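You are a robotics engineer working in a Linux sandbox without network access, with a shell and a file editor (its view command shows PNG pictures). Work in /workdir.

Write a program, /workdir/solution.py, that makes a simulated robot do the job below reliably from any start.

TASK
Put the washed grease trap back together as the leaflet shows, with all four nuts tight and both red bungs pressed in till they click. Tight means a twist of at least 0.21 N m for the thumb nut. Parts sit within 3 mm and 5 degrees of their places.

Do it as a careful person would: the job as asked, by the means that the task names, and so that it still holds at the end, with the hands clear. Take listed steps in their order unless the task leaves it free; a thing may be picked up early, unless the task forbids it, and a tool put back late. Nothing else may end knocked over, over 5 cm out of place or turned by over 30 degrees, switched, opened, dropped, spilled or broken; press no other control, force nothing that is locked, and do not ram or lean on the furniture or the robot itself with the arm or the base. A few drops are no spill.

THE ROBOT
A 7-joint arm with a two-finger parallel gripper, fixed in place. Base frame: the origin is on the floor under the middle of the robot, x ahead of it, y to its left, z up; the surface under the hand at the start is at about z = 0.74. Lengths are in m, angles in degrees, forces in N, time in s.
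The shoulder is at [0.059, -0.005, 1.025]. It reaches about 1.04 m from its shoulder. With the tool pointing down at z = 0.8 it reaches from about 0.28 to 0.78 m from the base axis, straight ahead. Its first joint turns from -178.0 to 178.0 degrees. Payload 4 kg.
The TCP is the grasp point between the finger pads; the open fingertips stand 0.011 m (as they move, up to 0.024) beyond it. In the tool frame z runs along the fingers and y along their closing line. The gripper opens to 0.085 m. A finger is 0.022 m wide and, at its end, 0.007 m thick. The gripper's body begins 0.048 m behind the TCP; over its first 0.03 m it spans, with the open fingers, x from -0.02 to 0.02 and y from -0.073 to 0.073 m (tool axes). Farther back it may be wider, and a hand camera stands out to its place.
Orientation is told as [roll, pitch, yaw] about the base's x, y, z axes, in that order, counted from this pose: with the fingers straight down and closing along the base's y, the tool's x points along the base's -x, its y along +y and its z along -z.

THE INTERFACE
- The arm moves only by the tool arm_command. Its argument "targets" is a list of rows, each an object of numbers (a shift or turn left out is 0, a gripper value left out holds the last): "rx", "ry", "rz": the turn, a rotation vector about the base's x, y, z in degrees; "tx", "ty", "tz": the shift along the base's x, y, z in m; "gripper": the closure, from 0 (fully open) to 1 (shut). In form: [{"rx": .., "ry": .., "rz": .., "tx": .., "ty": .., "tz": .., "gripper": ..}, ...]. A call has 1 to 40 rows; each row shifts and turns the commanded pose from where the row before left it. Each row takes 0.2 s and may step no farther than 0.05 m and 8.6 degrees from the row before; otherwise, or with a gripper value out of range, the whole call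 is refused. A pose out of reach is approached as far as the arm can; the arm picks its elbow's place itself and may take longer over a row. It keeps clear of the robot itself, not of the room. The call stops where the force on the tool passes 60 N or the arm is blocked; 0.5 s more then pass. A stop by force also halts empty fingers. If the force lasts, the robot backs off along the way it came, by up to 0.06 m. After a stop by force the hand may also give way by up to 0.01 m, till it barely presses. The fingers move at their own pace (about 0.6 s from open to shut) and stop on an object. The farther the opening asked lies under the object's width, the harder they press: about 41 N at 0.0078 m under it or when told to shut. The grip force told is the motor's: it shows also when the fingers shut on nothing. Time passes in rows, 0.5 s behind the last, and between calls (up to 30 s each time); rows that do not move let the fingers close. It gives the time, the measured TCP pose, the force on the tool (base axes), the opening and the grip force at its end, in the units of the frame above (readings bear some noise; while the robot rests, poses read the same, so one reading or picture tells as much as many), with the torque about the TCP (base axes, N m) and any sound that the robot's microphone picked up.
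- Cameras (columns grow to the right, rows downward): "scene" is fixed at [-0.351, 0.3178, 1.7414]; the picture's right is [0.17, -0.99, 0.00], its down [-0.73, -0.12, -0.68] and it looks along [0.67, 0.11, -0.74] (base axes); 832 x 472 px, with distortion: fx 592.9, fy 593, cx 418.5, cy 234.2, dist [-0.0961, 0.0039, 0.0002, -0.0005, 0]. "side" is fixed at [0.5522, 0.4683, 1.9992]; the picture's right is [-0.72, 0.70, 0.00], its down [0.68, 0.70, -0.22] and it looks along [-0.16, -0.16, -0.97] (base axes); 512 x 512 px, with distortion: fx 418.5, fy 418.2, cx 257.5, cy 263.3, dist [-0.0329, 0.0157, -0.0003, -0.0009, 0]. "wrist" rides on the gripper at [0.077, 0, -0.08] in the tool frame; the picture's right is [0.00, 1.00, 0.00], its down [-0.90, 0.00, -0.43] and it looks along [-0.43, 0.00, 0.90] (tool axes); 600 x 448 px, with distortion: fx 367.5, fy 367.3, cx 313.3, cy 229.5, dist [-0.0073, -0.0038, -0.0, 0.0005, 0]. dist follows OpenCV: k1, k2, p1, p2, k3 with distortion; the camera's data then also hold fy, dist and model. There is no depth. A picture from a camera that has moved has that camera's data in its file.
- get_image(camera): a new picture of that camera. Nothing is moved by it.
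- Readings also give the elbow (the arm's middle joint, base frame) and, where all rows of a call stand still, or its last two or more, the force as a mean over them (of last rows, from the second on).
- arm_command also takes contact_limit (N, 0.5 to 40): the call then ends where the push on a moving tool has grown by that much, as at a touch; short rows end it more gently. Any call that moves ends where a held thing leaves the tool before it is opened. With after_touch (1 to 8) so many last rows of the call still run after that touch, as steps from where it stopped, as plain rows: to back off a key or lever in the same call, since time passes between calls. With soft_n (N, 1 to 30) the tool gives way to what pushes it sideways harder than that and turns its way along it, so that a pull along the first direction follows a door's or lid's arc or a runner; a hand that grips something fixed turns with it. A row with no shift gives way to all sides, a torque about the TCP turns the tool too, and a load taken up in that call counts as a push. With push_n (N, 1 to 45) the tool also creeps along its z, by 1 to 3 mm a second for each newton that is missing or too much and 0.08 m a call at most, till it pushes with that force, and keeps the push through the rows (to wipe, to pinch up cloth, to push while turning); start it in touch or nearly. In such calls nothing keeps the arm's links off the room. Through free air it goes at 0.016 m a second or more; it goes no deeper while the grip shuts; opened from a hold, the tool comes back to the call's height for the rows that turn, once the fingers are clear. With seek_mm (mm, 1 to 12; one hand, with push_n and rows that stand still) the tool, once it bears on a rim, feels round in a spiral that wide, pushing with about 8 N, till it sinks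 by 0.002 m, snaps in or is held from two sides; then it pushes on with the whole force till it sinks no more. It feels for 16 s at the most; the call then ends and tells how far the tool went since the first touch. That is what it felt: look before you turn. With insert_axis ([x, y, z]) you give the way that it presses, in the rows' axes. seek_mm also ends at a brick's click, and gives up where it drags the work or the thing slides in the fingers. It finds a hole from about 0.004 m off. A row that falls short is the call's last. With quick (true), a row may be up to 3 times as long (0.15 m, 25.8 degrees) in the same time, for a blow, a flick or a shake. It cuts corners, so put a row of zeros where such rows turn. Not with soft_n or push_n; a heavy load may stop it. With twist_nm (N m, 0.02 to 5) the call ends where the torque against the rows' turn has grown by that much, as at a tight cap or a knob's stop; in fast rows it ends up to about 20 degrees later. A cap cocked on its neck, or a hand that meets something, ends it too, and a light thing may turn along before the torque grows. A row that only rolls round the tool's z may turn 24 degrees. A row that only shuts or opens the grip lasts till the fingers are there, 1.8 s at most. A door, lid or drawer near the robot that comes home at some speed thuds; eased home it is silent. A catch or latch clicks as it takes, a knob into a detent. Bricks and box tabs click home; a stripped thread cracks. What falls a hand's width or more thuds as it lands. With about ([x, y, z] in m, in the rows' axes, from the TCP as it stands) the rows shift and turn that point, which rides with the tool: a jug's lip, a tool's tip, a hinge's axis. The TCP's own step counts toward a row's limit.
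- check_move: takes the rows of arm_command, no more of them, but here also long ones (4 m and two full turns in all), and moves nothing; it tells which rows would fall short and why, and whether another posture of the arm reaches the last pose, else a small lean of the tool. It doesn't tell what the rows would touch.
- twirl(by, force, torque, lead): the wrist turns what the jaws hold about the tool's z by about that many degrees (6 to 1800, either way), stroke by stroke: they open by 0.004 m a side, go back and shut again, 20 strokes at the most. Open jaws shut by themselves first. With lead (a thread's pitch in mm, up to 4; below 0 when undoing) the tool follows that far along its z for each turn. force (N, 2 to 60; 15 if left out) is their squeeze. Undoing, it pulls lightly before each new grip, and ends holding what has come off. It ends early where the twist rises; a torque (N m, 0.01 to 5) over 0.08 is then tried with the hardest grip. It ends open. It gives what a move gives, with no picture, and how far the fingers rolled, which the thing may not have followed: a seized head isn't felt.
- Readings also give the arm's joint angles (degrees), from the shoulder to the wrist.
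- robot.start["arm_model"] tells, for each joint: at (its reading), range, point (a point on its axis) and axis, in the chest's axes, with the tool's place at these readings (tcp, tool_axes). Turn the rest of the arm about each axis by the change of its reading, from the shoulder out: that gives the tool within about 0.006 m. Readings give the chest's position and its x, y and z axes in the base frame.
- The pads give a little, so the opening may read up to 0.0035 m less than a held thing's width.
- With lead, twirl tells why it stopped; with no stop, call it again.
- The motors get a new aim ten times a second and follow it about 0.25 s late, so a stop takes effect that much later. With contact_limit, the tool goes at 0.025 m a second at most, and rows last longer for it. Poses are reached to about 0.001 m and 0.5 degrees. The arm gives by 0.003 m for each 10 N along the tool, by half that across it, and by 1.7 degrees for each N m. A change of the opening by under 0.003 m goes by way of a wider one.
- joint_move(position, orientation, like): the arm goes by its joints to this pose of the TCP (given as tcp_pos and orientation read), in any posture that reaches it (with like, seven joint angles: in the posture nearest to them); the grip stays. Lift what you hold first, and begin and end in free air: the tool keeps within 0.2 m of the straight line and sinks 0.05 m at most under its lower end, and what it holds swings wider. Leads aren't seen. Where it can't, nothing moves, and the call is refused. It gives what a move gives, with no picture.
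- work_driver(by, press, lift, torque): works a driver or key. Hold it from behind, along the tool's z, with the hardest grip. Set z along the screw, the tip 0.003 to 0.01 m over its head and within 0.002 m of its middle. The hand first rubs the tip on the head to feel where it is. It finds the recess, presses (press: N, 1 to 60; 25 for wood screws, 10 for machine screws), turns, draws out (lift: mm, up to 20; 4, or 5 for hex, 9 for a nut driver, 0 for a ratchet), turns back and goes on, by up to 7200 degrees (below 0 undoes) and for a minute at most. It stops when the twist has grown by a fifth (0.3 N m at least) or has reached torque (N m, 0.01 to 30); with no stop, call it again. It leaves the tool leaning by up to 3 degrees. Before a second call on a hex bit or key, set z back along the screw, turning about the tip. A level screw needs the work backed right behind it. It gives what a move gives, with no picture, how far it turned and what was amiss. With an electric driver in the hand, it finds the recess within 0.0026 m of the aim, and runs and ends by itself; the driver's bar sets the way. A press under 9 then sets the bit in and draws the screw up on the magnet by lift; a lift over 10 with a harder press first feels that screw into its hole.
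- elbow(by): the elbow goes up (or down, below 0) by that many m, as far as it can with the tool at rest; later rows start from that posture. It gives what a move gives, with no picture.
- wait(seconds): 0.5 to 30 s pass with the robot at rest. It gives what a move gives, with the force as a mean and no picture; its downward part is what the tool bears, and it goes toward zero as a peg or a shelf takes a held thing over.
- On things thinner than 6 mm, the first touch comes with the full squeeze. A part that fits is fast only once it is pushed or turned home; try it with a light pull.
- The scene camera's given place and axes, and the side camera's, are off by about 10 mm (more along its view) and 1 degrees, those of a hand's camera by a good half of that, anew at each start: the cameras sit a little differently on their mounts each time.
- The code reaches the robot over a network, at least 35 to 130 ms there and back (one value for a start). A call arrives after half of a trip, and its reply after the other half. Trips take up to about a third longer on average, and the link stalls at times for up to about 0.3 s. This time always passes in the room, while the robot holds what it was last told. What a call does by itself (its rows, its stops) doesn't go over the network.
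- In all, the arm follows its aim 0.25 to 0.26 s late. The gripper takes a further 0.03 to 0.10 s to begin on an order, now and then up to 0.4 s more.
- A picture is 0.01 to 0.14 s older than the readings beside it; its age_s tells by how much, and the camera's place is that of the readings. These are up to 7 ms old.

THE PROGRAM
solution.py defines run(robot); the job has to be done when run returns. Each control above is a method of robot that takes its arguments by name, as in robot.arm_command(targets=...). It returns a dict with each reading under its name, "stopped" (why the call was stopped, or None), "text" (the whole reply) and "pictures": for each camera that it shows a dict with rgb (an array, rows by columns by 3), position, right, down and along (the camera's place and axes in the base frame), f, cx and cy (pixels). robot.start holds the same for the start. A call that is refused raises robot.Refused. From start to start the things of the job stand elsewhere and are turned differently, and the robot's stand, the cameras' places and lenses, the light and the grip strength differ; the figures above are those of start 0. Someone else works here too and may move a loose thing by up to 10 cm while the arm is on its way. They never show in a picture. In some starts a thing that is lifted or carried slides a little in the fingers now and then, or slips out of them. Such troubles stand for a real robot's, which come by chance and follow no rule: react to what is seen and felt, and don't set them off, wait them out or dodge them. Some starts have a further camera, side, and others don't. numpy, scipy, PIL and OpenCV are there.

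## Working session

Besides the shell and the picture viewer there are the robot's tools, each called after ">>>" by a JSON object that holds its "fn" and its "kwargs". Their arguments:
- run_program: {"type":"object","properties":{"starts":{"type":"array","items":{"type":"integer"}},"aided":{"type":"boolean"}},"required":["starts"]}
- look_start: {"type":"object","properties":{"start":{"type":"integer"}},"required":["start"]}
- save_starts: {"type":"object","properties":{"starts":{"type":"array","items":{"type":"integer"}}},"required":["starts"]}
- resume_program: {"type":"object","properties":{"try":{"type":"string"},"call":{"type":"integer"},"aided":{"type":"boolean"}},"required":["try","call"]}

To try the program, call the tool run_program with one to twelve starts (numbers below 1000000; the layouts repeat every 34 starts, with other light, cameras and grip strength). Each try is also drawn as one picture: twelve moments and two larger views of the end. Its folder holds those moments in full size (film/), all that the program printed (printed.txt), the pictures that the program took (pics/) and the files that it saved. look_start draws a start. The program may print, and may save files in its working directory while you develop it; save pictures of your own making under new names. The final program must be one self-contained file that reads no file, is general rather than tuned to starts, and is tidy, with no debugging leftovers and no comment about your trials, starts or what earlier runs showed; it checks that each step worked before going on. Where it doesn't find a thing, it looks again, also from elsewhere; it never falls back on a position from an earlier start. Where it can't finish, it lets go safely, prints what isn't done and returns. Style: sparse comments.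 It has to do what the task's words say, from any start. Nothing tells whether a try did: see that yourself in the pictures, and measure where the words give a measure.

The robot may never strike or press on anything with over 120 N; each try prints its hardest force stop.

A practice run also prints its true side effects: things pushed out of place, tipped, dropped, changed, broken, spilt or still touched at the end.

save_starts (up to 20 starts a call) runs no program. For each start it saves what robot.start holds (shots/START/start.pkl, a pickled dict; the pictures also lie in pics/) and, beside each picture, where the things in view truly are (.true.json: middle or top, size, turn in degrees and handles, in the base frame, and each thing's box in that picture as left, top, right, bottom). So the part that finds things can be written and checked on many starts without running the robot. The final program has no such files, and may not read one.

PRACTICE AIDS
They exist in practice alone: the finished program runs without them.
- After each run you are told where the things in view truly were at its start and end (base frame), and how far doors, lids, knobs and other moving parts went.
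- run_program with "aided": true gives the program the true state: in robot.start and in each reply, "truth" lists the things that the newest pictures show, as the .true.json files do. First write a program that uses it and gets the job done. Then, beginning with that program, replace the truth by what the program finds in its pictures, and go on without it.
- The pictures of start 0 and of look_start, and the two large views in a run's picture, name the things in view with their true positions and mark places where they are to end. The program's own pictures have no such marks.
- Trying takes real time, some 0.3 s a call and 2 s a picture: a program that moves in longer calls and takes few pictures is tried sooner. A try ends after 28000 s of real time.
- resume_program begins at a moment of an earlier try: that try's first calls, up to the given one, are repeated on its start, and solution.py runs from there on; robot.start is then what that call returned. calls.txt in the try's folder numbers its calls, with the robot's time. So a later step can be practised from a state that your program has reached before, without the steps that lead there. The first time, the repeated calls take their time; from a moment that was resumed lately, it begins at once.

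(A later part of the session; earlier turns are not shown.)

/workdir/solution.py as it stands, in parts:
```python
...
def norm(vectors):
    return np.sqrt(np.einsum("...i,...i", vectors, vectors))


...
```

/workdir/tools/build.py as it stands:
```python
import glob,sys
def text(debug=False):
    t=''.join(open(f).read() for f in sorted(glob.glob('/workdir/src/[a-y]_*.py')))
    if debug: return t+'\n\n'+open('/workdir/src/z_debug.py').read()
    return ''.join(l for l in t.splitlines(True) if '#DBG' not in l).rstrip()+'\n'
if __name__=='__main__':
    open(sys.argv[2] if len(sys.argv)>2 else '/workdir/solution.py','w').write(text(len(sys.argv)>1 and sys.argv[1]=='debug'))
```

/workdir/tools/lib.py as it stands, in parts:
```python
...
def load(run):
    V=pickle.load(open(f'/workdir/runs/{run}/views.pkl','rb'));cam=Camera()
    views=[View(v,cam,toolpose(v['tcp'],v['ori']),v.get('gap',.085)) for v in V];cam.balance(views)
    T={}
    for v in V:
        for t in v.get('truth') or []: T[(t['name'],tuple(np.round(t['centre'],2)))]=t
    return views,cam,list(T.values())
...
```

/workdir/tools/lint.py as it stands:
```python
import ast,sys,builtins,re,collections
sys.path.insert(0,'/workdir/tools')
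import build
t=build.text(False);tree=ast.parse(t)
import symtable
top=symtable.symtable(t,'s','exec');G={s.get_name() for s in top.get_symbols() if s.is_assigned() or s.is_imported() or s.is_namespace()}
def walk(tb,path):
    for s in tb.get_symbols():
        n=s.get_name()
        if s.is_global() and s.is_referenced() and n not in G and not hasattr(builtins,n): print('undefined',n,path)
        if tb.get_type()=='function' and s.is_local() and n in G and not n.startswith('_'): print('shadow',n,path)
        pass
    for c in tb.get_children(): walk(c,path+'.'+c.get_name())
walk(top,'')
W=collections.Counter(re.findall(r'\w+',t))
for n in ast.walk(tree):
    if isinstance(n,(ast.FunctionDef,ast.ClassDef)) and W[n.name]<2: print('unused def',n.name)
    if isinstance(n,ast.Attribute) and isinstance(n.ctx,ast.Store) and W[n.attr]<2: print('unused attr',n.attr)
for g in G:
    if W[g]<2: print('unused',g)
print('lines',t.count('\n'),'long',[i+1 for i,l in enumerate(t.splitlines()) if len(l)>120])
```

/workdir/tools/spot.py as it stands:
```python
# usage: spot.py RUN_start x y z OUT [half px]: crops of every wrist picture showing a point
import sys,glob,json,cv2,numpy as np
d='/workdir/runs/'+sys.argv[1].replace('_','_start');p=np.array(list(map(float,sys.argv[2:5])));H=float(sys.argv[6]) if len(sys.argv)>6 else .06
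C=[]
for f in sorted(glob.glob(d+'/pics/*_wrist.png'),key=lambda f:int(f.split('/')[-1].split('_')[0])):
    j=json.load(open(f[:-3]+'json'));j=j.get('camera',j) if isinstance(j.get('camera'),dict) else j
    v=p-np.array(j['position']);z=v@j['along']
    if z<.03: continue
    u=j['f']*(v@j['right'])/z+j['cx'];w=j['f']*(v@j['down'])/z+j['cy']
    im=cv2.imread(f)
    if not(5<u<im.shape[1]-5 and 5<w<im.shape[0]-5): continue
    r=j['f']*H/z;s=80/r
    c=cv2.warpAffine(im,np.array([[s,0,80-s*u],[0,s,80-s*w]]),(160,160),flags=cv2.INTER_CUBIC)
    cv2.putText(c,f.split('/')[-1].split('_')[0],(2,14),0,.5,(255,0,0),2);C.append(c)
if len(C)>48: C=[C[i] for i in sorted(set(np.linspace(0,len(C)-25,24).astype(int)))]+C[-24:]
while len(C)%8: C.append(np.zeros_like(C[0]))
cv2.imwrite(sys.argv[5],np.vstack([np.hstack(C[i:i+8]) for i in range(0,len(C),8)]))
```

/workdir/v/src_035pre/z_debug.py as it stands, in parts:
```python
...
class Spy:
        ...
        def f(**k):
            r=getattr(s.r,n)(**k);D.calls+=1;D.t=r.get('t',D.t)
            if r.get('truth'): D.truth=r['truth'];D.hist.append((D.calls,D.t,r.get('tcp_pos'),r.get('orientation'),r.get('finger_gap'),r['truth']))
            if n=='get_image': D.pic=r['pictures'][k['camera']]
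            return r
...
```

```bash
cd /workdir && python3 tools/build.py && python3 tools/lint.py && cp -r src v/src_037 && cp solution.py v/final_037.py && cat > tools/ends.py <<'EOF'
import sys,glob,cv2,numpy as np
C=[]
for d in sorted(glob.glob(f'/workdir/runs/{sys.argv[1]}_start*')):
    F=sorted(glob.glob(d+'/pics/*_wrist.png'),key=lambda f:int(f.split('/')[-1].split('_')[0]))
    c=cv2.resize(cv2.imread(F[-1]),(360,270),interpolation=cv2.INTER_AREA);cv2.putText(c,d.split('start')[-1],(4,20),0,.7,(255,0,0),2);C.append(c)
while len(C)%4: C.append(np.zeros_like(C[0]))
cv2.imwrite('/tmp/ends.png',np.vstack([np.hstack(C[i:i+4]) for i in range(0,len(C),4)]))
EOF
python3 tools/ends.py 036; ls runs/036_start102/film
```

```text
shadow hy .Shape.frame
shadow hy .Shape.block
shadow hy .tray_shape
undefined self .Scene.top
unused def run
unused run
lines 2327 long []
00_0s.png
01_46s.png
02_127s.png
03_180s.png
04_257s.png
05_359s.png
06_554s.png
07_782s.png
08_970s.png
09_1147s.png
10_1424s.png
11_1651s.png
```

View /tmp/ends.png

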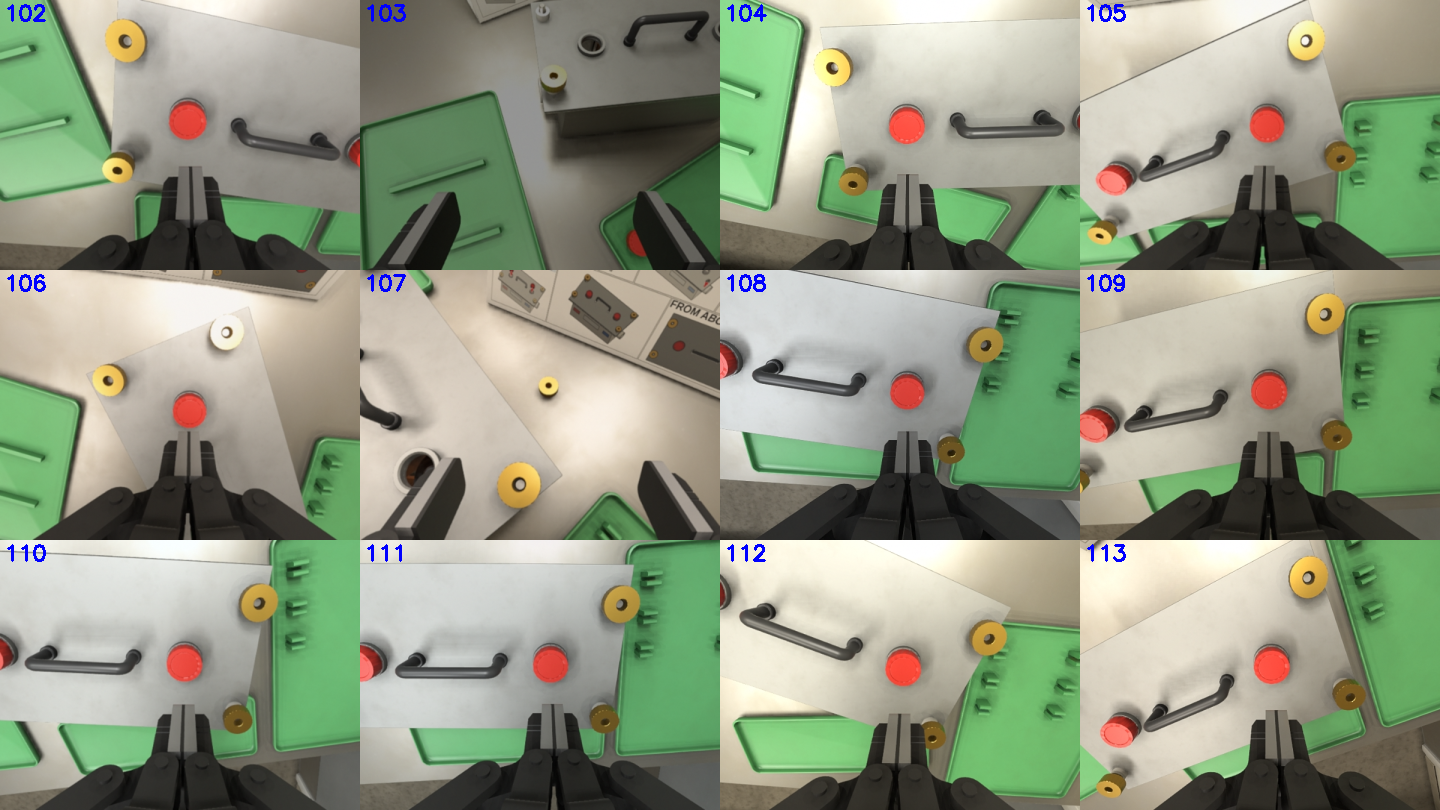

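>>> {"fn": "run_program", "kwargs": {"starts": [103,107,114,115,116,117,118,119,120,121,122,123]}}

```text
start 103: the program ran to its end; ended at 1594 s after 774 calls; force stops 0; side effects: none; picture: runs/038_start103/film.png
truly, at the start (base frame, m): grease trap tank middle [0.562, 0.001, 0.808], turned 67.0 degrees; strainer basket middle [0.415, -0.298, 0.794], turned -4.0 degrees; slotted black baffle middle [0.545, -0.303, 0.795], turned -4.0 degrees; blue weir baffle middle [0.498, -0.3, 0.795], turned -4.0 degrees; orange outlet baffle middle [0.593, -0.306, 0.795], turned -4.0 degrees; enzyme cartridge middle [0.473, -0.535, 0.784], turned 94.0 degrees; white standpipe middle [0.415, -0.43, 0.777], turned 71.0 degrees; grey trap bell middle [0.322, -0.321, 0.777], turned -60.0 degrees; grease trap lid middle [0.619, 0.363, 0.777], turned -166.0 degrees; nylon collar middle [0.379, -0.064, 0.748], turned -38.0 degrees; nylon collar middle [0.307, -0.113, 0.748], turned 52.0 degrees; nylon collar middle [0.332, 0.08, 0.748], turned 165.0 degrees; nylon collar middle [0.372, -0.014, 0.748], turned -127.0 degrees; thumb nut middle [0.271, -0.042, 0.747], turned 150.0 degrees; thumb nut middle [0.325, 0.038, 0.751], turned 13.0 degrees; thumb nut middle [0.282, 0.22, 0.747], turned -47.0 degrees
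truly, at the end (base frame, m): grease trap tank middle [0.562, 0.001, 0.808], turned 67.0 degrees; strainer basket middle [0.529, -0.081, 0.797], turned 67.0 degrees; slotted black baffle middle [0.543, -0.041, 0.798], turned 67.0 degrees; blue weir baffle middle [0.563, 0.005, 0.798], turned 67.0 degrees; orange outlet baffle middle [0.581, 0.048, 0.798], turned 67.0 degrees; enzyme cartridge middle [0.553, -0.019, 0.791], turned 91.0 degrees; white standpipe middle [0.596, 0.084, 0.78], turned -85.0 degrees; grey trap bell middle [0.596, 0.083, 0.812], turned 57.0 degrees; grease trap lid middle [0.561, 0.001, 0.878], turned -113.0 degrees; nylon collar middle [0.668, 0.111, 0.864], turned 105.0 degrees; nylon collar middle [0.455, -0.109, 0.864], turned 132.0 degrees; nylon collar middle [0.557, -0.152, 0.864], turned -150.0 degrees; thumb nut middle [0.668, 0.111, 0.876], turned -56.0 degrees; thumb nut middle [0.567, 0.154, 0.876], turned -84.0 degrees; thumb nut middle [0.556, -0.152, 0.876], turned 135.0 degrees; thumb nut middle [0.455, -0.109, 0.876], turned -171.0 degrees
The grease trap is back together.

start 107: the program ran to its end; ended at 2299 s after 1125 calls; force stops 0; side effects: none; picture: runs/038_start107/film.png
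truly, at the start (base frame, m): grease trap tank middle [0.504, 0.47, 0.808], turned -44.0 degrees; strainer basket middle [0.66, 0.15, 0.794], turned -128.0 degrees; slotted black baffle middle [0.721, 0.251, 0.795], turned 45.0 degrees; blue weir baffle middle [0.687, 0.218, 0.795], turned 45.0 degrees; orange outlet baffle middle [0.755, 0.285, 0.795], turned 45.0 degrees; enzyme cartridge middle [0.842, 0.197, 0.788], turned -148.0 degrees; white standpipe middle [0.891, 0.117, 0.773], turned -86.0 degrees; grey trap bell middle [0.721, -0.02, 0.773], turned -41.0 degrees; grease trap lid middle [0.154, 0.713, 0.776], turned -31.0 degrees; nylon collar middle [0.282, 0.395, 0.748], turned 160.0 degrees; nylon collar middle [0.497, 0.289, 0.748], turned -7.0 degrees; nylon collar middle [0.25, 0.432, 0.748], turned 139.0 degrees; nylon collar middle [0.383, 0.209, 0.744], turned 172.0 degrees; thumb nut middle [0.302, 0.455, 0.751], turned -157.0 degrees; thumb nut middle [0.444, 0.35, 0.751], turned -50.0 degrees; thumb nut middle [0.643, 0.508, 0.747], turned 24.0 degrees
truly, at the end (base frame, m): grease trap tank middle [0.482, 0.445, 0.808], turned -54.0 degrees; strainer basket middle [0.43, 0.519, 0.797], turned -54.0 degrees; slotted black baffle middle [0.455, 0.483, 0.798], turned 126.0 degrees; blue weir baffle middle [0.484, 0.441, 0.798], turned 126.0 degrees; orange outlet baffle middle [0.511, 0.405, 0.798], turned 126.0 degrees; enzyme cartridge middle [0.469, 0.461, 0.791], turned -159.0 degrees; white standpipe middle [0.535, 0.373, 0.78], turned -158.0 degrees; grey trap bell middle [0.535, 0.373, 0.812], turned -70.0 degrees; grease trap lid middle [0.482, 0.446, 0.878], turned -54.0 degrees; nylon collar middle [0.442, 0.593, 0.864],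 turned 153.0 degrees; nylon collar middle [0.522, 0.298, 0.864], turned 96.0 degrees; nylon collar middle [0.611, 0.362, 0.864], turned 133.0 degrees; nylon collar middle [0.353, 0.528, 0.864], turned 163.0 degrees; thumb nut middle [0.611, 0.362, 0.876], turned 43.0 degrees; thumb nut middle [0.442, 0.593, 0.876], turned -177.0 degrees; thumb nut middle [0.522, 0.297, 0.876], turned -130.0 degrees
The grease trap is back together.

start 114: the program ran to its end; ended at 1888 s after 1079 calls; force stops 0; side effects: none; picture: runs/038_start114/film.png
truly, at the start (base frame, m): grease trap tank middle [0.412, 0.579, 0.808], turned -47.0 degrees; strainer basket middle [0.525, 0.263, 0.794], turned 45.0 degrees; slotted black baffle middle [0.614, 0.357, 0.795], turned 45.0 degrees; blue weir baffle middle [0.581, 0.324, 0.795], turned 45.0 degrees; orange outlet baffle middle [0.649, 0.391, 0.795], turned 45.0 degrees; enzyme cartridge middle [0.502, 0.135, 0.788], turned -177.0 degrees; white standpipe middle [0.749, 0.444, 0.773], turned 41.0 degrees; grey trap bell middle [0.649, 0.053, 0.773], turned 56.0 degrees; grease trap lid middle [0.079, 0.851, 0.777], turned -38.0 degrees; nylon collar middle [0.251, 0.325, 0.744], turned -61.0 degrees; nylon collar middle [0.2, 0.564, 0.748], turned 36.0 degrees; nylon collar middle [0.359, 0.31, 0.748], turned -38.0 degrees; nylon collar middle [0.317, 0.414, 0.748], turned 63.0 degrees; thumb nut middle [0.219, 0.365, 0.747], turned -71.0 degrees; thumb nut middle [0.212, 0.508, 0.751], turned 71.0 degrees; thumb nut middle [0.372, 0.369, 0.751], turned -88.0 degrees
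truly, at the end (base frame, m): grease trap tank middle [0.412, 0.578, 0.808], turned -47.0 degrees; strainer basket middle [0.351, 0.644, 0.797], turned 133.0 degrees; slotted black baffle middle [0.382, 0.612, 0.798], turned 133.0 degrees; blue weir baffle middle [0.416, 0.576, 0.798], turned 133.0 degrees; orange outlet baffle middle [0.447, 0.542, 0.798], turned 133.0 degrees; enzyme cartridge middle [0.398, 0.593, 0.791], turned -158.0 degrees; white standpipe middle [0.473, 0.513, 0.78], turned -31.0 degrees; grey trap bell middle [0.472, 0.513, 0.812], turned 54.0 degrees; grease trap lid middle [0.413, 0.579, 0.878], turned -47.0 degrees; nylon collar middle [0.356, 0.72, 0.864], turned -150.0 degrees; nylon collar middle [0.55, 0.511, 0.864], turned -26.0 degrees; nylon collar middle [0.469, 0.437, 0.864], turned -51.0 degrees; nylon collar middle [0.274, 0.646, 0.864], turned 61.0 degrees; thumb nut middle [0.55, 0.511, 0.876], turned -168.0 degrees; thumb nut middle [0.275, 0.646, 0.876], turned -69.0 degrees; thumb nut middle [0.355, 0.72, 0.876], turned -141.0 degrees
The grease trap is back together.

start 115: the program ran to its end; ended at 1790 s after 875 calls; force stops 0; side effects: none; picture: runs/038_start115/film.png
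truly, at the start (base frame, m): grease trap tank middle [0.507, 0.493, 0.808], turned 57.0 degrees; strainer basket middle [0.595, 0.121, 0.794], turned 45.0 degrees; slotted black baffle middle [0.685, 0.216, 0.795], turned 45.0 degrees; blue weir baffle middle [0.652, 0.182, 0.795], turned 45.0 degrees; orange outlet baffle middle [0.719, 0.25, 0.795], turned 45.0 degrees; enzyme cartridge middle [0.653, 0.362, 0.784], turned -73.0 degrees; white standpipe middle [0.57, 0.024, 0.777], turned -65.0 degrees; grey trap bell middle [0.854, 0.078, 0.773], turned -39.0 degrees; grease trap lid middle [0.31, 0.654, 0.777], turned -129.0 degrees; nylon collar middle [0.393, 0.286, 0.748], turned -85.0 degrees; nylon collar middle [0.361, 0.254, 0.748], turned 30.0 degrees; nylon collar middle [0.328, 0.305, 0.748], turned -96.0 degrees; nylon collar middle [0.397, 0.226, 0.748], turned 16.0 degrees; thumb nut middle [0.383, 0.126, 0.747], turned 150.0 degrees; thumb nut middle [0.33, 0.358, 0.751], turned 134.0 degrees; thumb nut middle [0.287, 0.393, 0.751], turned 3.0 degrees
truly, at the end (base frame, m): grease trap tank middle [0.507, 0.494, 0.808], turned 57.0 degrees; strainer basket middle [0.459, 0.419, 0.797], turned 57.0 degrees; slotted black baffle middle [0.481, 0.456, 0.798], turned 57.0 degrees; blue weir baffle middle [0.51, 0.497, 0.798], turned 57.0 degrees; orange outlet baffle middle [0.535, 0.536, 0.798], turned 57.0 degrees; enzyme cartridge middle [0.495, 0.476, 0.791], turned -71.0 degrees; white standpipe middle [0.555, 0.569, 0.78], turned -44.0 degrees; grey trap bell middle [0.556, 0.569, 0.812], turned -7.0 degrees; grease trap lid middle [0.507, 0.495, 0.878], turned -123.0 degrees; nylon collar middle [0.539, 0.644, 0.864], turned -173.0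 degrees; nylon collar middle [0.631, 0.583, 0.864], turned 152.0 degrees; nylon collar middle [0.383, 0.405, 0.864], turned -113.0 degrees; nylon collar middle [0.475, 0.344, 0.864], turned 37.0 degrees; thumb nut middle [0.474, 0.344, 0.876], turned 43.0 degrees; thumb nut middle [0.631, 0.583, 0.876], turned 34.0 degrees; thumb nut middle [0.539, 0.644, 0.876], turned -88.0 degrees
The grease trap is back together.

start 116: the program ran to its end; ended at 1742 s after 734 calls; force stops 0; side effects: none; picture: runs/038_start116/film.png
truly, at the start (base frame, m): grease trap tank middle [0.484, 0.443, 0.808], turned -48.0 degrees; strainer basket middle [0.621, 0.153, 0.794], turned 47.0 degrees; slotted black baffle middle [0.708, 0.25, 0.795], turned 47.0 degrees; blue weir baffle middle [0.676, 0.216, 0.795], turned 47.0 degrees; orange outlet baffle middle [0.741, 0.285, 0.795], turned 47.0 degrees; enzyme cartridge middle [0.787, 0.016, 0.784], turned 54.0 degrees; white standpipe middle [0.58, 0.0, 0.773], turned -26.0 degrees; grey trap bell middle [0.646, 0.034, 0.777], turned -43.0 degrees; grease trap lid middle [0.16, 0.72, 0.776], turned -95.0 degrees; nylon collar middle [0.325, 0.191, 0.744], turned 155.0 degrees; nylon collar middle [0.257, 0.441, 0.748], turned -150.0 degrees; nylon collar middle [0.202, 0.331, 0.744], turned -41.0 degrees; nylon collar middle [0.235, 0.28, 0.744], turned 132.0 degrees; thumb nut middle [0.361, 0.162, 0.747], turned 145.0 degrees; thumb nut middle [0.401, 0.332, 0.751], turned 47.0 degrees; thumb nut middle [0.302, 0.41, 0.751], turned -132.0 degrees
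truly, at the end (base frame, m): grease trap tank middle [0.484, 0.443, 0.808], turned -47.0 degrees; strainer basket middle [0.422, 0.509, 0.797], turned 132.0 degrees; slotted black baffle middle [0.453, 0.477, 0.798], turned 133.0 degrees; blue weir baffle middle [0.486, 0.44, 0.798], turned 133.0 degrees; orange outlet baffle middle [0.518, 0.406, 0.798], turned 133.0 degrees; enzyme cartridge middle [0.469, 0.459, 0.791], turned 81.0 degrees; white standpipe middle [0.545, 0.378, 0.78], turned -83.0 degrees; grey trap bell middle [0.545, 0.379, 0.812], turned -116.0 degrees; grease trap lid middle [0.484, 0.444, 0.878], turned -47.0 degrees; nylon collar middle [0.54, 0.301, 0.864], turned 167.0 degrees; nylon collar middle [0.621, 0.375, 0.864], turned 128.0 degrees; nylon collar middle [0.347, 0.512, 0.864], turned -44.0 degrees; nylon collar middle [0.428, 0.585, 0.864], turned 131.0 degrees; thumb nut middle [0.347, 0.511, 0.876], turned 36.0 degrees; thumb nut middle [0.54, 0.301, 0.876], turned -172.0 degrees; thumb nut middle [0.621, 0.375, 0.876], turned 50.0 degrees
The grease trap is back together.

start 117: the program ran to its end; ended at 1546 s after 777 calls; force stops 0; side effects: none; picture: runs/038_start117/film.png
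truly, at the start (base frame, m): grease trap tank middle [0.364, 0.442, 0.808], turned -45.0 degrees; strainer basket middle [0.509, 0.113, 0.794], turned 154.0 degrees; slotted black baffle middle [0.619, 0.243, 0.795], turned 59.0 degrees; blue weir baffle middle [0.594, 0.203, 0.795], turned 59.0 degrees; orange outlet baffle middle [0.643, 0.284, 0.795], turned 59.0 degrees; enzyme cartridge middle [0.466, 0.559, 0.784], turned -65.0 degrees; white standpipe middle [0.617, 0.149, 0.777], turned -134.0 degrees; grey trap bell middle [0.589, 0.053, 0.777], turned 113.0 degrees; grease trap lid middle [0.075, 0.756, 0.777], turned -43.0 degrees; nylon collar middle [0.041, 0.466, 0.744], turned -8.0 degrees; nylon collar middle [0.298, 0.194, 0.748], turned 7.0 degrees; nylon collar middle [0.363, 0.242, 0.748], turned -109.0 degrees; nylon collar middle [0.379, 0.062, 0.744], turned -105.0 degrees; thumb nut middle [0.157, 0.365, 0.751], turned -164.0 degrees; thumb nut middle [0.265, 0.336, 0.751], turned -45.0 degrees; thumb nut middle [0.212, 0.378, 0.751], turned 48.0 degrees
truly, at the end (base frame, m): grease trap tank middle [0.364, 0.442, 0.808], turned -45.0 degrees; strainer basket middle [0.3, 0.507, 0.797], turned 135.0 degrees; slotted black baffle middle [0.332, 0.475, 0.798], turned 135.0 degrees; blue weir baffle middle [0.368, 0.44, 0.798], turned 135.0 degrees; orange outlet baffle middle [0.399, 0.406, 0.798], turned 135.0 degrees; enzyme cartridge middle [0.35, 0.458, 0.791], turned -65.0 degrees; white standpipe middle [0.427, 0.378, 0.78], turned -55.0 degrees; grey trap bell middle [0.427, 0.379, 0.812], turned -179.0 degrees; grease trap lid middle [0.365, 0.442, 0.878], turned -45.0 degrees; nylon collar middle [0.225, 0.506, 0.864],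 turned -9.0 degrees; nylon collar middle [0.503, 0.38, 0.864], turned 2.0 degrees; nylon collar middle [0.426, 0.302, 0.864], turned -109.0 degrees; nylon collar middle [0.303, 0.582, 0.864], turned -85.0 degrees; thumb nut middle [0.225, 0.505, 0.876], turned 95.0 degrees; thumb nut middle [0.303, 0.583, 0.876], turned 142.0 degrees; thumb nut middle [0.504, 0.379, 0.876], turned -129.0 degrees
The grease trap is back together.

start 118: the program ran to its end; ended at 1688 s after 703 calls; force stops 0; side effects: none; picture: runs/038_start118/film.png
truly, at the start (base frame, m): grease trap tank middle [0.676, 0.033, 0.808], turned -89.0 degrees; strainer basket middle [0.557, -0.235, 0.794], turned 0.0 degrees; slotted black baffle middle [0.687, -0.232, 0.795], turned 0.0 degrees; blue weir baffle middle [0.64, -0.232, 0.795], turned 0.0 degrees; orange outlet baffle middle [0.735, -0.232, 0.795], turned 0.0 degrees; enzyme cartridge middle [0.417, -0.339, 0.784], turned 79.0 degrees; white standpipe middle [0.807, -0.099, 0.773], turned 122.0 degrees; grey trap bell middle [0.487, -0.335, 0.777], turned -90.0 degrees; grease trap lid middle [0.688, 0.419, 0.777], turned -147.0 degrees; nylon collar middle [0.421, 0.118, 0.744], turned -43.0 degrees; nylon collar middle [0.415, -0.079, 0.744], turned -144.0 degrees; nylon collar middle [0.422, -0.023, 0.744], turned 80.0 degrees; nylon collar middle [0.406, 0.173, 0.744], turned 169.0 degrees; thumb nut middle [0.483, 0.13, 0.751], turned -123.0 degrees; thumb nut middle [0.413, 0.034, 0.747], turned 125.0 degrees; thumb nut middle [0.477, 0.02, 0.751], turned -116.0 degrees
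truly, at the end (base frame, m): grease trap tank middle [0.676, 0.033, 0.808], turned -89.0 degrees; strainer basket middle [0.675, 0.123, 0.797], turned 91.0 degrees; slotted black baffle middle [0.676, 0.079, 0.798], turned 91.0 degrees; orange outlet baffle middle [0.678, -0.017, 0.798], turned 91.0 degrees; enzyme cartridge middle [0.675, 0.055, 0.791], turned 94.0 degrees; white standpipe middle [0.678, -0.055, 0.78], turned 53.0 degrees; grey trap bell middle [0.678, -0.055, 0.812], turned -169.0 degrees; grease trap lid middle [0.677, 0.034, 0.878], turned -89.0 degrees; nylon collar middle [0.625, -0.111, 0.864], turned -42.0 degrees; nylon collar middle [0.728, 0.177, 0.864], turned -143.0 degrees; nylon collar middle [0.734, -0.109, 0.864], turned 80.0 degrees; nylon collar middle [0.617, 0.175, 0.864], turned 171.0 degrees; thumb nut middle [0.618, 0.175, 0.876], turned -46.0 degrees; thumb nut middle [0.728, 0.178, 0.876], turned 35.0 degrees; thumb nut middle [0.734, -0.108, 0.876], turned 98.0 degrees; thumb nut middle [0.624, -0.111, 0.876], turned -87.0 degrees
The grease trap is back together.

start 119: the program ran to its end; ended at 1398 s after 689 calls; force stops 0; side effects: none; picture: runs/038_start119/film.png
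truly, at the start (base frame, m): grease trap tank middle [0.462, 0.466, 0.808], turned -50.0 degrees; strainer basket middle [0.627, 0.135, 0.794], turned 45.0 degrees; slotted black baffle middle [0.65, 0.251, 0.795], turned 45.0 degrees; blue weir baffle middle [0.617, 0.218, 0.795], turned 45.0 degrees; orange outlet baffle middle [0.684, 0.285, 0.795], turned 45.0 degrees; enzyme cartridge middle [0.796, 0.375, 0.784], turned -76.0 degrees; white standpipe middle [0.642, -0.069, 0.773], turned -113.0 degrees; grey trap bell middle [0.754, 0.05, 0.773], turned -98.0 degrees; grease trap lid middle [0.197, 0.749, 0.777], turned -92.0 degrees; nylon collar middle [0.259, 0.257, 0.744], turned -165.0 degrees; nylon collar middle [0.211, 0.297, 0.744], turned -65.0 degrees; nylon collar middle [0.27, 0.344, 0.748], turned -35.0 degrees; nylon collar middle [0.32, 0.264, 0.748], turned -137.0 degrees; thumb nut middle [0.34, 0.172, 0.747], turned -27.0 degrees; thumb nut middle [0.364, 0.345, 0.751], turned 48.0 degrees; thumb nut middle [0.177, 0.332, 0.747], turned -80.0 degrees
truly, at the end (base frame, m): grease trap tank middle [0.462, 0.466, 0.808], turned -49.0 degrees; strainer basket middle [0.403, 0.535, 0.797], turned 131.0 degrees; slotted black baffle middle [0.432, 0.501, 0.798], turned 131.0 degrees; blue weir baffle middle [0.465, 0.463, 0.798], turned 131.0 degrees; orange outlet baffle middle [0.495, 0.429, 0.798], turned 131.0 degrees; enzyme cartridge middle [0.448, 0.483, 0.791], turned -71.0 degrees; white standpipe middle [0.52, 0.399, 0.78], turned -158.0 degrees; grease trap lid middle [0.462, 0.467, 0.878], turned -49.0 degrees; nylon collar middle [0.411, 0.611, 0.864], turned 71.0 degrees; nylon collar middle [0.513, 0.322, 0.864], turned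 -90.0 degrees; nylon collar middle [0.327, 0.539, 0.864], turned -29.0 degrees; nylon collar middle [0.597, 0.393, 0.864], turned -142.0 degrees; thumb nut middle [0.411, 0.611, 0.876], turned -127.0 degrees; thumb nut middle [0.513, 0.322, 0.876], turned -148.0 degrees; thumb nut middle [0.327, 0.539, 0.876], turned 177.0 degrees; thumb nut middle [0.597, 0.394, 0.876], turned 46.0 degrees
The grease trap is back together.

start 120: the program ran to its end; ended at 2228 s after 1033 calls; force stops 0; side effects: none; picture: runs/038_start120/film.png
truly, at the start (base frame, m): grease trap tank middle [0.503, 0.479, 0.808], turned 50.0 degrees; strainer basket middle [0.565, 0.147, 0.794], turned 117.0 degrees; slotted black baffle middle [0.705, 0.253, 0.795], turned 36.0 degrees; blue weir baffle middle [0.667, 0.225, 0.795], turned 36.0 degrees; orange outlet baffle middle [0.744, 0.281, 0.795], turned 36.0 degrees; enzyme cartridge middle [0.834, 0.18, 0.788], turned 154.0 degrees; white standpipe middle [0.694, -0.043, 0.773], turned -45.0 degrees; grey trap bell middle [0.697, 0.09, 0.777], turned -166.0 degrees; grease trap lid middle [0.258, 0.735, 0.777], turned 33.0 degrees; nylon collar middle [0.38, 0.577, 0.744], turned -154.0 degrees; nylon collar middle [0.355, 0.541, 0.744], turned 2.0 degrees; nylon collar middle [0.337, 0.166, 0.744], turned 125.0 degrees; nylon collar middle [0.383, 0.209, 0.748], turned -81.0 degrees; thumb nut middle [0.285, 0.517, 0.747], turned 176.0 degrees; thumb nut middle [0.337, 0.235, 0.751], turned -13.0 degrees; thumb nut middle [0.545, 0.337, 0.747], turned 141.0 degrees
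truly, at the end (base frame, m): grease trap tank middle [0.503, 0.479, 0.808], turned 50.0 degrees; strainer basket middle [0.447, 0.411, 0.797], turned 50.0 degrees; slotted black baffle middle [0.474, 0.443, 0.798], turned 50.0 degrees; blue weir baffle middle [0.506, 0.481, 0.798], turned 50.0 degrees; orange outlet baffle middle [0.535, 0.517, 0.798], turned 50.0 degrees; enzyme cartridge middle [0.489, 0.462, 0.791], turned 16.0 degrees; white standpipe middle [0.561, 0.548, 0.78], turned 95.0 degrees; grey trap bell middle [0.561, 0.548, 0.812], turned -141.0 degrees; grease trap lid middle [0.503, 0.48, 0.878], turned 50.0 degrees; nylon collar middle [0.454, 0.334, 0.864], turned -180.0 degrees; nylon collar middle [0.637, 0.553, 0.864], turned 17.0 degrees; nylon collar middle [0.552, 0.624, 0.864], turned -73.0 degrees; nylon collar middle [0.369, 0.405, 0.864], turned -77.0 degrees; thumb nut middle [0.453, 0.334, 0.876], turned 37.0 degrees; thumb nut middle [0.637, 0.553, 0.876], turned -34.0 degrees; thumb nut middle [0.552, 0.624, 0.876], turned -31.0 degrees
The grease trap is back together.

start 121: the program ran to its end; ended at 1668 s after 807 calls; force stops 0; side effects: none; picture: runs/038_start121/film.png
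truly, at the start (base frame, m): grease trap tank middle [0.466, 0.483, 0.808], turned -51.0 degrees; strainer basket middle [0.523, 0.164, 0.794], turned -46.0 degrees; slotted black baffle middle [0.647, 0.243, 0.795], turned 48.0 degrees; blue weir baffle middle [0.615, 0.208, 0.795], turned 48.0 degrees; orange outlet baffle middle [0.68, 0.279, 0.795], turned 48.0 degrees; enzyme cartridge middle [0.798, 0.297, 0.784], turned -4.0 degrees; white standpipe middle [0.676, 0.412, 0.773], turned -35.0 degrees; grey trap bell middle [0.567, 0.017, 0.777], turned -152.0 degrees; grease trap lid middle [0.09, 0.705, 0.777], turned -64.0 degrees; nylon collar middle [0.197, 0.473, 0.748], turned -18.0 degrees; nylon collar middle [0.239, 0.293, 0.744], turned 125.0 degrees; nylon collar middle [0.288, 0.218, 0.744], turned 136.0 degrees; nylon collar middle [0.386, 0.298, 0.748], turned 107.0 degrees; thumb nut middle [0.252, 0.418, 0.751], turned -86.0 degrees; thumb nut middle [0.352, 0.341, 0.751], turned -39.0 degrees; thumb nut middle [0.264, 0.352, 0.751], turned 49.0 degrees
truly, at the end (base frame, m): grease trap tank middle [0.466, 0.483, 0.808], turned -51.0 degrees; strainer basket middle [0.41, 0.552, 0.797], turned -51.0 degrees; slotted black baffle middle [0.438, 0.519, 0.798], turned 129.0 degrees; blue weir baffle middle [0.468, 0.48, 0.798], turned 129.0 degrees; orange outlet baffle middle [0.497, 0.444, 0.798], turned 129.0 degrees; enzyme cartridge middle [0.452, 0.499, 0.791], turned -1.0 degrees; white standpipe middle [0.521, 0.413, 0.78], turned -122.0 degrees; grey trap bell middle [0.521, 0.414, 0.812], turned 156.0 degrees; grease trap lid middle [0.466, 0.484, 0.878], turned -51.0 degrees; nylon collar middle [0.513, 0.337, 0.864], turned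 -85.0 degrees; nylon collar middle [0.598, 0.406, 0.864], turned 128.0 degrees; nylon collar middle [0.334, 0.56, 0.864], turned 140.0 degrees; nylon collar middle [0.42, 0.629, 0.864], turned 72.0 degrees; thumb nut middle [0.333, 0.56, 0.876], turned 168.0 degrees; thumb nut middle [0.512, 0.337, 0.876], turned 142.0 degrees; thumb nut middle [0.598, 0.405, 0.876], turned -78.0 degrees
The grease trap is back together.

start 122: the program ran to its end; ended at 1871 s after 765 calls; force stops 0; side effects: none; picture: runs/038_start122/film.png
truly, at the start (base frame, m): grease trap tank middle [0.506, 0.3, 0.808], turned -45.0 degrees; strainer basket middle [0.596, -0.008, 0.794], turned 115.0 degrees; slotted black baffle middle [0.721, 0.109, 0.795], turned 45.0 degrees; blue weir baffle middle [0.687, 0.076, 0.795], turned 45.0 degrees; orange outlet baffle middle [0.755, 0.144, 0.795], turned 45.0 degrees; enzyme cartridge middle [0.877, -0.04, 0.784], turned 118.0 degrees; white standpipe middle [0.706, 0.265, 0.773], turned 39.0 degrees; grey trap bell middle [0.687, -0.087, 0.777], turned -47.0 degrees; grease trap lid middle [0.272, 0.687, 0.777], turned -36.0 degrees; nylon collar middle [0.337, 0.193, 0.748], turned 127.0 degrees; nylon collar middle [0.248, 0.329, 0.744], turned 0.0 degrees; nylon collar middle [0.424, 0.18, 0.748], turned -117.0 degrees; nylon collar middle [0.367, 0.09, 0.744], turned 120.0 degrees; thumb nut middle [0.359, 0.266, 0.751], turned 39.0 degrees; thumb nut middle [0.406, 0.136, 0.751], turned -101.0 degrees; thumb nut middle [0.41, 0.032, 0.747], turned 90.0 degrees
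truly, at the end (base frame, m): grease trap tank middle [0.506, 0.3, 0.808], turned -45.0 degrees; strainer basket middle [0.443, 0.364, 0.797], turned 135.0 degrees; slotted black baffle middle [0.474, 0.333, 0.798], turned 135.0 degrees; blue weir baffle middle [0.509, 0.298, 0.798], turned 135.0 degrees; orange outlet baffle middle [0.541, 0.265, 0.798], turned 135.0 degrees; enzyme cartridge middle [0.491, 0.316, 0.791], turned 87.0 degrees; white standpipe middle [0.569, 0.237, 0.78], turned -51.0 degrees; grey trap bell middle [0.569, 0.238, 0.812], turned -77.0 degrees; grease trap lid middle [0.506, 0.301, 0.878], turned -45.0 degrees; nylon collar middle [0.444, 0.44, 0.864], turned 137.0 degrees; nylon collar middle [0.366, 0.363, 0.864], turned -50.0 degrees; nylon collar middle [0.568, 0.161, 0.864], turned -33.0 degrees; nylon collar middle [0.646, 0.238, 0.864], turned 120.0 degrees; thumb nut middle [0.443, 0.44, 0.876], turned -159.0 degrees; thumb nut middle [0.366, 0.363, 0.876], turned -152.0 degrees; thumb nut middle [0.646, 0.238, 0.876], turned -39.0 degrees
The grease trap is back together.

start 123: the program ran to its end; ended at 1660 s after 751 calls; force stops 0; side effects: none; picture: runs/038_start123/film.png
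truly, at the start (base frame, m): grease trap tank middle [0.505, 0.449, 0.808], turned -21.0 degrees; strainer basket middle [0.595, 0.121, 0.794], turned 45.0 degrees; slotted black baffle middle [0.685, 0.216, 0.795], turned 45.0 degrees; blue weir baffle middle [0.652, 0.182, 0.795], turned 45.0 degrees; orange outlet baffle middle [0.719, 0.25, 0.795], turned 45.0 degrees; enzyme cartridge middle [0.82, 0.038, 0.784], turned -21.0 degrees; white standpipe middle [0.743, 0.108, 0.777], turned 172.0 degrees; grey trap bell middle [0.547, 0.047, 0.777], turned 51.0 degrees; grease trap lid middle [0.187, 0.714, 0.777], turned -37.0 degrees; nylon collar middle [0.31, 0.281, 0.748], turned -178.0 degrees; nylon collar middle [0.199, 0.305, 0.744], turned 150.0 degrees; nylon collar middle [0.394, 0.31, 0.748], turned -37.0 degrees; nylon collar middle [0.347, 0.32, 0.748], turned 175.0 degrees; thumb nut middle [0.306, 0.219, 0.747], turned 67.0 degrees; thumb nut middle [0.25, 0.263, 0.747], turned 167.0 degrees; thumb nut middle [0.413, 0.258, 0.751], turned -45.0 degrees
truly, at the end (base frame, m): grease trap tank middle [0.505, 0.448, 0.808], turned -21.0 degrees; strainer basket middle [0.423, 0.482, 0.797], turned 159.0 degrees; slotted black baffle middle [0.463, 0.466, 0.798], turned 159.0 degrees; blue weir baffle middle [0.51, 0.448, 0.798], turned 159.0 degrees; orange outlet baffle middle [0.552, 0.43, 0.798], turned 159.0 degrees; enzyme cartridge middle [0.486, 0.456, 0.791], turned 3.0 degrees; white standpipe middle [0.588, 0.416, 0.78], turned -163.0 degrees; grey trap bell middle [0.589, 0.417, 0.812], turned 25.0 degrees; grease trap lid middle [0.505, 0.449, 0.878], turned 159.0 degrees; nylon collar middle [0.352, 0.449, 0.864], turned -175.0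 degrees; nylon collar middle [0.619, 0.346, 0.864], turned 144.0 degrees; nylon collar middle [0.659, 0.448, 0.864], turned -36.0 degrees; nylon collar middle [0.392, 0.551, 0.864], turned -171.0 degrees; thumb nut middle [0.619, 0.345, 0.876], turned -53.0 degrees; thumb nut middle [0.392, 0.551, 0.876], turned 71.0 degrees; thumb nut middle [0.352, 0.449, 0.876], turned -142.0 degrees
The grease trap is back together.
```

```bash
cd /workdir && cmp solution.py v/final_037.py && cat > tools/picks.py <<'EOF'
# lists grips in unaided runs (pictures with the camera low and unmoved) and makes a sheet of the extra ones
import sys,glob,json,cv2,numpy as np
for d in sorted(glob.glob(f'/workdir/runs/{sys.argv[1]}_start*')):
    F=sorted(glob.glob(d+'/pics/*_wrist.png'),key=lambda f:int(f.split('/')[-1].split('_')[0]))
    N=[int(f.split('/')[-1].split('_')[0]) for f in F];P=np.array([json.load(open(f[:-3]+'json'))['position'] for f in F])
    step=np.linalg.norm(np.diff(P,axis=0),axis=1)
    g=[i+1 for i in range(2,len(step)) if step[i]<.005 and .02<step[i-1]<.04 and .02<step[i-2]<.04]
    print(d.split('start')[-1],len(g),' '.join('%d(+%d)'%(N[a],b-a) for a,b in zip(g,g[1:]+[len(F)+3])))
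EOF
python3 tools/picks.py 038; python3 - <<'EOF'
import glob,cv2,numpy as np
C=[]
for d in sorted(glob.glob('/workdir/runs/038_start*')):
    f=sorted(glob.glob(d+'/film/*'))[-1];im=cv2.imread(f);h,w=im.shape[:2]
    c=cv2.resize(im,(480,272),interpolation=cv2.INTER_AREA);cv2.putText(c,d.split('start')[-1],(4,20),0,.7,(0,255,255),2);C.append(c)
cv2.imwrite('/tmp/f.png',np.vstack([np.hstack(C[i:i+3]) for i in range(0,12,3)]))
EOF
python3 tools/ends.py 038
```

```text
103 22 50(+15) 92(+8) 119(+8) 151(+7) 187(+6) 212(+6) 238(+7) 265(+6) 290(+6) 309(+6) 328(+7) 351(+12) 387(+6) 406(+6) 426(+7) 512(+4) 551(+5) 605(+4) 659(+5) 694(+9) 778(+6) 809(+6)
107 19 57(+6) 80(+6) 106(+6) 128(+6) 155(+8) 195(+6) 218(+6) 242(+6) 262(+6) 282(+8) 310(+9) 342(+6) 362(+7) 455(+13) 854(+14) 1001(+10) 1108(+12) 1152(+6) 1170(+6)
114 18 43(+7) 96(+6) 123(+6) 146(+7) 174(+7) 198(+7) 231(+6) 250(+7) 279(+6) 300(+9) 332(+13) 374(+7) 396(+8) 483(+14) 839(+8) 1000(+7) 1084(+6) 1116(+6)
115 20 40(+6) 74(+6) 101(+6) 131(+6) 152(+6) 181(+6) 202(+6) 225(+6) 245(+8) 282(+6) 305(+8) 336(+6) 360(+7) 447(+4) 551(+6) 613(+7) 695(+4) 759(+7) 859(+12) 907(+6)
116 18 44(+8) 75(+7) 109(+6) 137(+6) 168(+7) 197(+6) 223(+6) 247(+6) 266(+6) 290(+7) 314(+7) 335(+8) 364(+9) 461(+10) 564(+7) 653(+7) 737(+6) 766(+6)
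117 18 44(+6) 73(+12) 118(+6) 146(+6) 169(+6) 191(+13) 244(+6) 265(+6) 288(+6) 312(+6) 332(+10) 376(+6) 396(+8) 481(+10) 579(+12) 676(+12) 783(+6) 811(+6)
118 18 42(+9) 104(+6) 129(+6) 152(+6) 178(+6) 204(+6) 225(+6) 249(+6) 272(+6) 294(+6) 315(+6) 335(+12) 368(+7) 457(+7) 540(+7) 624(+7) 707(+6) 738(+6)
119 18 41(+6) 71(+7) 107(+6) 135(+13) 187(+6) 208(+6) 231(+6) 253(+6) 274(+6) 294(+8) 320(+6) 339(+6) 359(+7) 444(+7) 530(+7) 615(+7) 693(+6) 721(+6)
120 21 43(+7) 134(+38) 232(+8) 258(+6) 283(+6) 312(+6) 337(+6) 364(+6) 391(+6) 410(+6) 432(+6) 449(+6) 469(+8) 497(+6) 518(+7) 603(+11) 768(+8) 854(+7) 874(+8) 1030(+9) 1069(+6)
121 20 41(+9) 111(+6) 141(+6) 170(+10) 209(+6) 234(+6) 262(+6) 285(+6) 305(+6) 328(+8) 358(+6) 381(+8) 409(+8) 498(+7) 585(+7) 604(+4) 666(+5) 728(+7) 815(+6) 845(+6)
122 18 58(+8) 89(+6) 119(+6) 149(+7) 181(+6) 206(+6) 232(+6) 255(+7) 280(+6) 299(+6) 320(+8) 350(+8) 380(+7) 471(+13) 587(+10) 692(+7) 772(+6) 807(+6)
123 18 42(+6) 71(+7) 108(+6) 136(+6) 165(+8) 197(+7) 227(+6) 250(+6) 269(+6) 293(+6) 312(+11) 357(+6) 376(+7) 458(+8) 586(+7) 671(+7) 757(+6) 785(+6)
```

View /tmp/f.png

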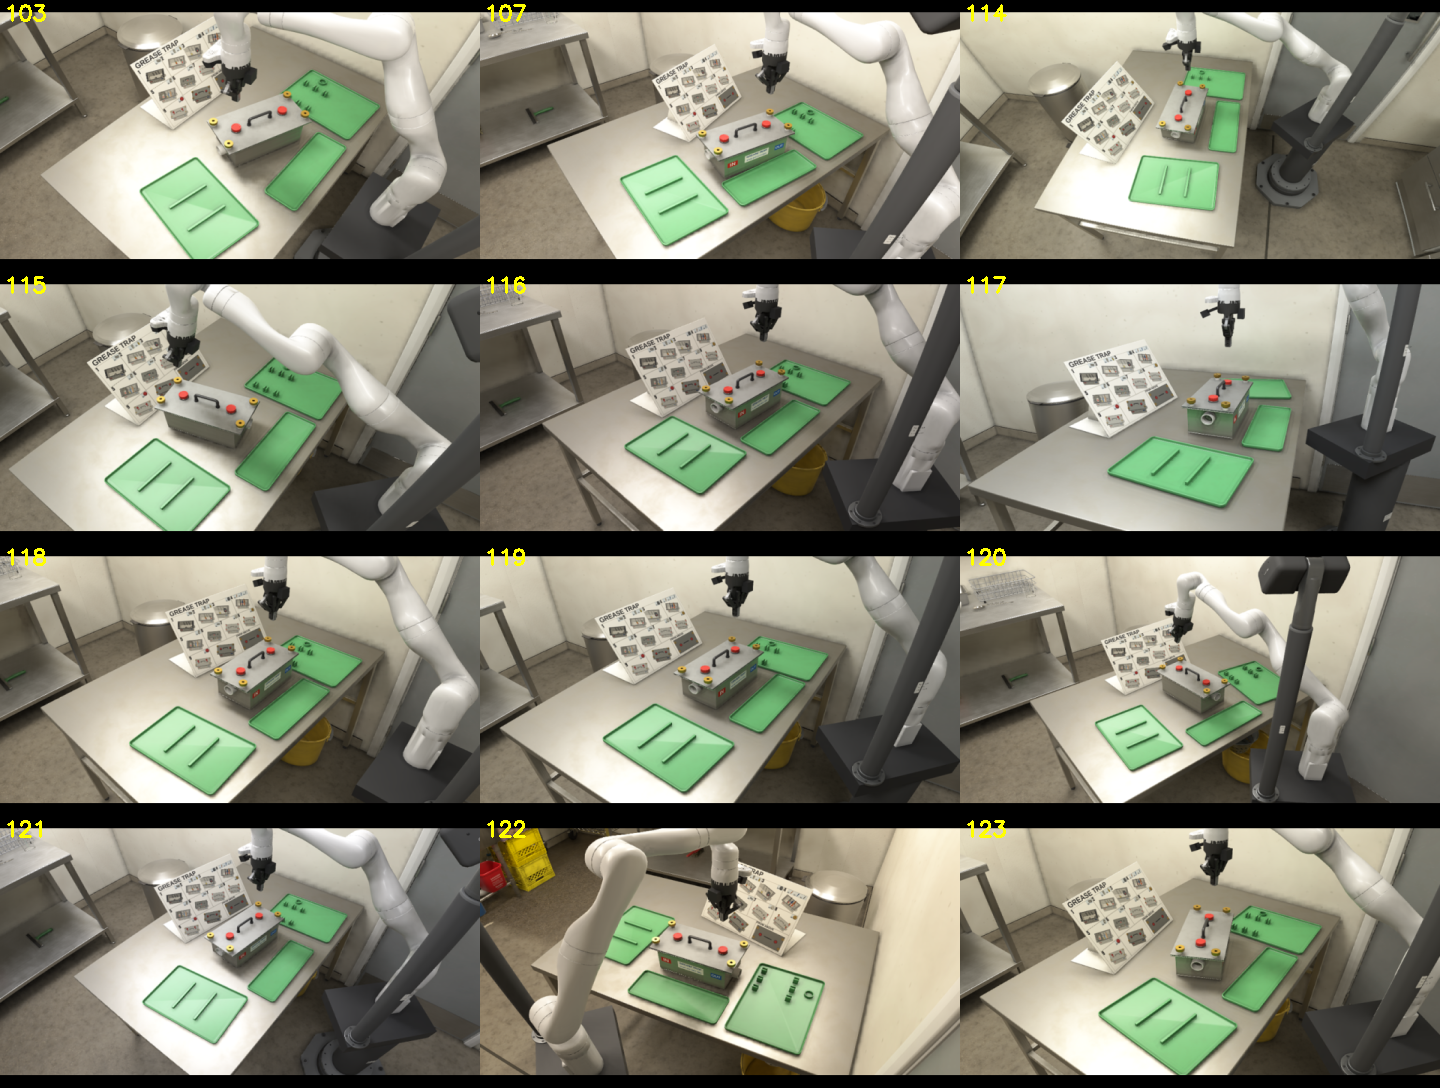

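```bash
cd /workdir && cat > tools/seq.py <<'EOF'
# usage: seq.py RUN start:a-b ... : sheet of wrist pictures
import sys,glob,cv2,numpy as np
C=[]
for a in sys.argv[2:]:
    s,r=a.split(':');lo,hi=map(int,r.split('-'))
    for f in sorted(glob.glob(f'/workdir/runs/{sys.argv[1]}_start{s}/pics/*_wrist.png'),key=lambda f:int(f.split('/')[-1].split('_')[0])):
        n=int(f.split('/')[-1].split('_')[0])
        if lo<=n<=hi:
            c=cv2.resize(cv2.imread(f),(200,150),interpolation=cv2.INTER_AREA);cv2.putText(c,f'{s}:{n}',(2,14),0,.5,(0,255,255),2);C.append(c)
    while len(C)%8: C.append(np.zeros_like(C[0]))
cv2.imwrite('/tmp/q.png',np.vstack([np.hstack(C[i:i+8]) for i in range(0,len(C),8)]))
EOF
python3 tools/seq.py 038 120:134-252 120:432-470 120:854-880; cp /tmp/q.png /tmp/q1.png; python3 tools/seq.py 038 103:351-392 121:585-610 107:854-900
```

```text
(no output)
```

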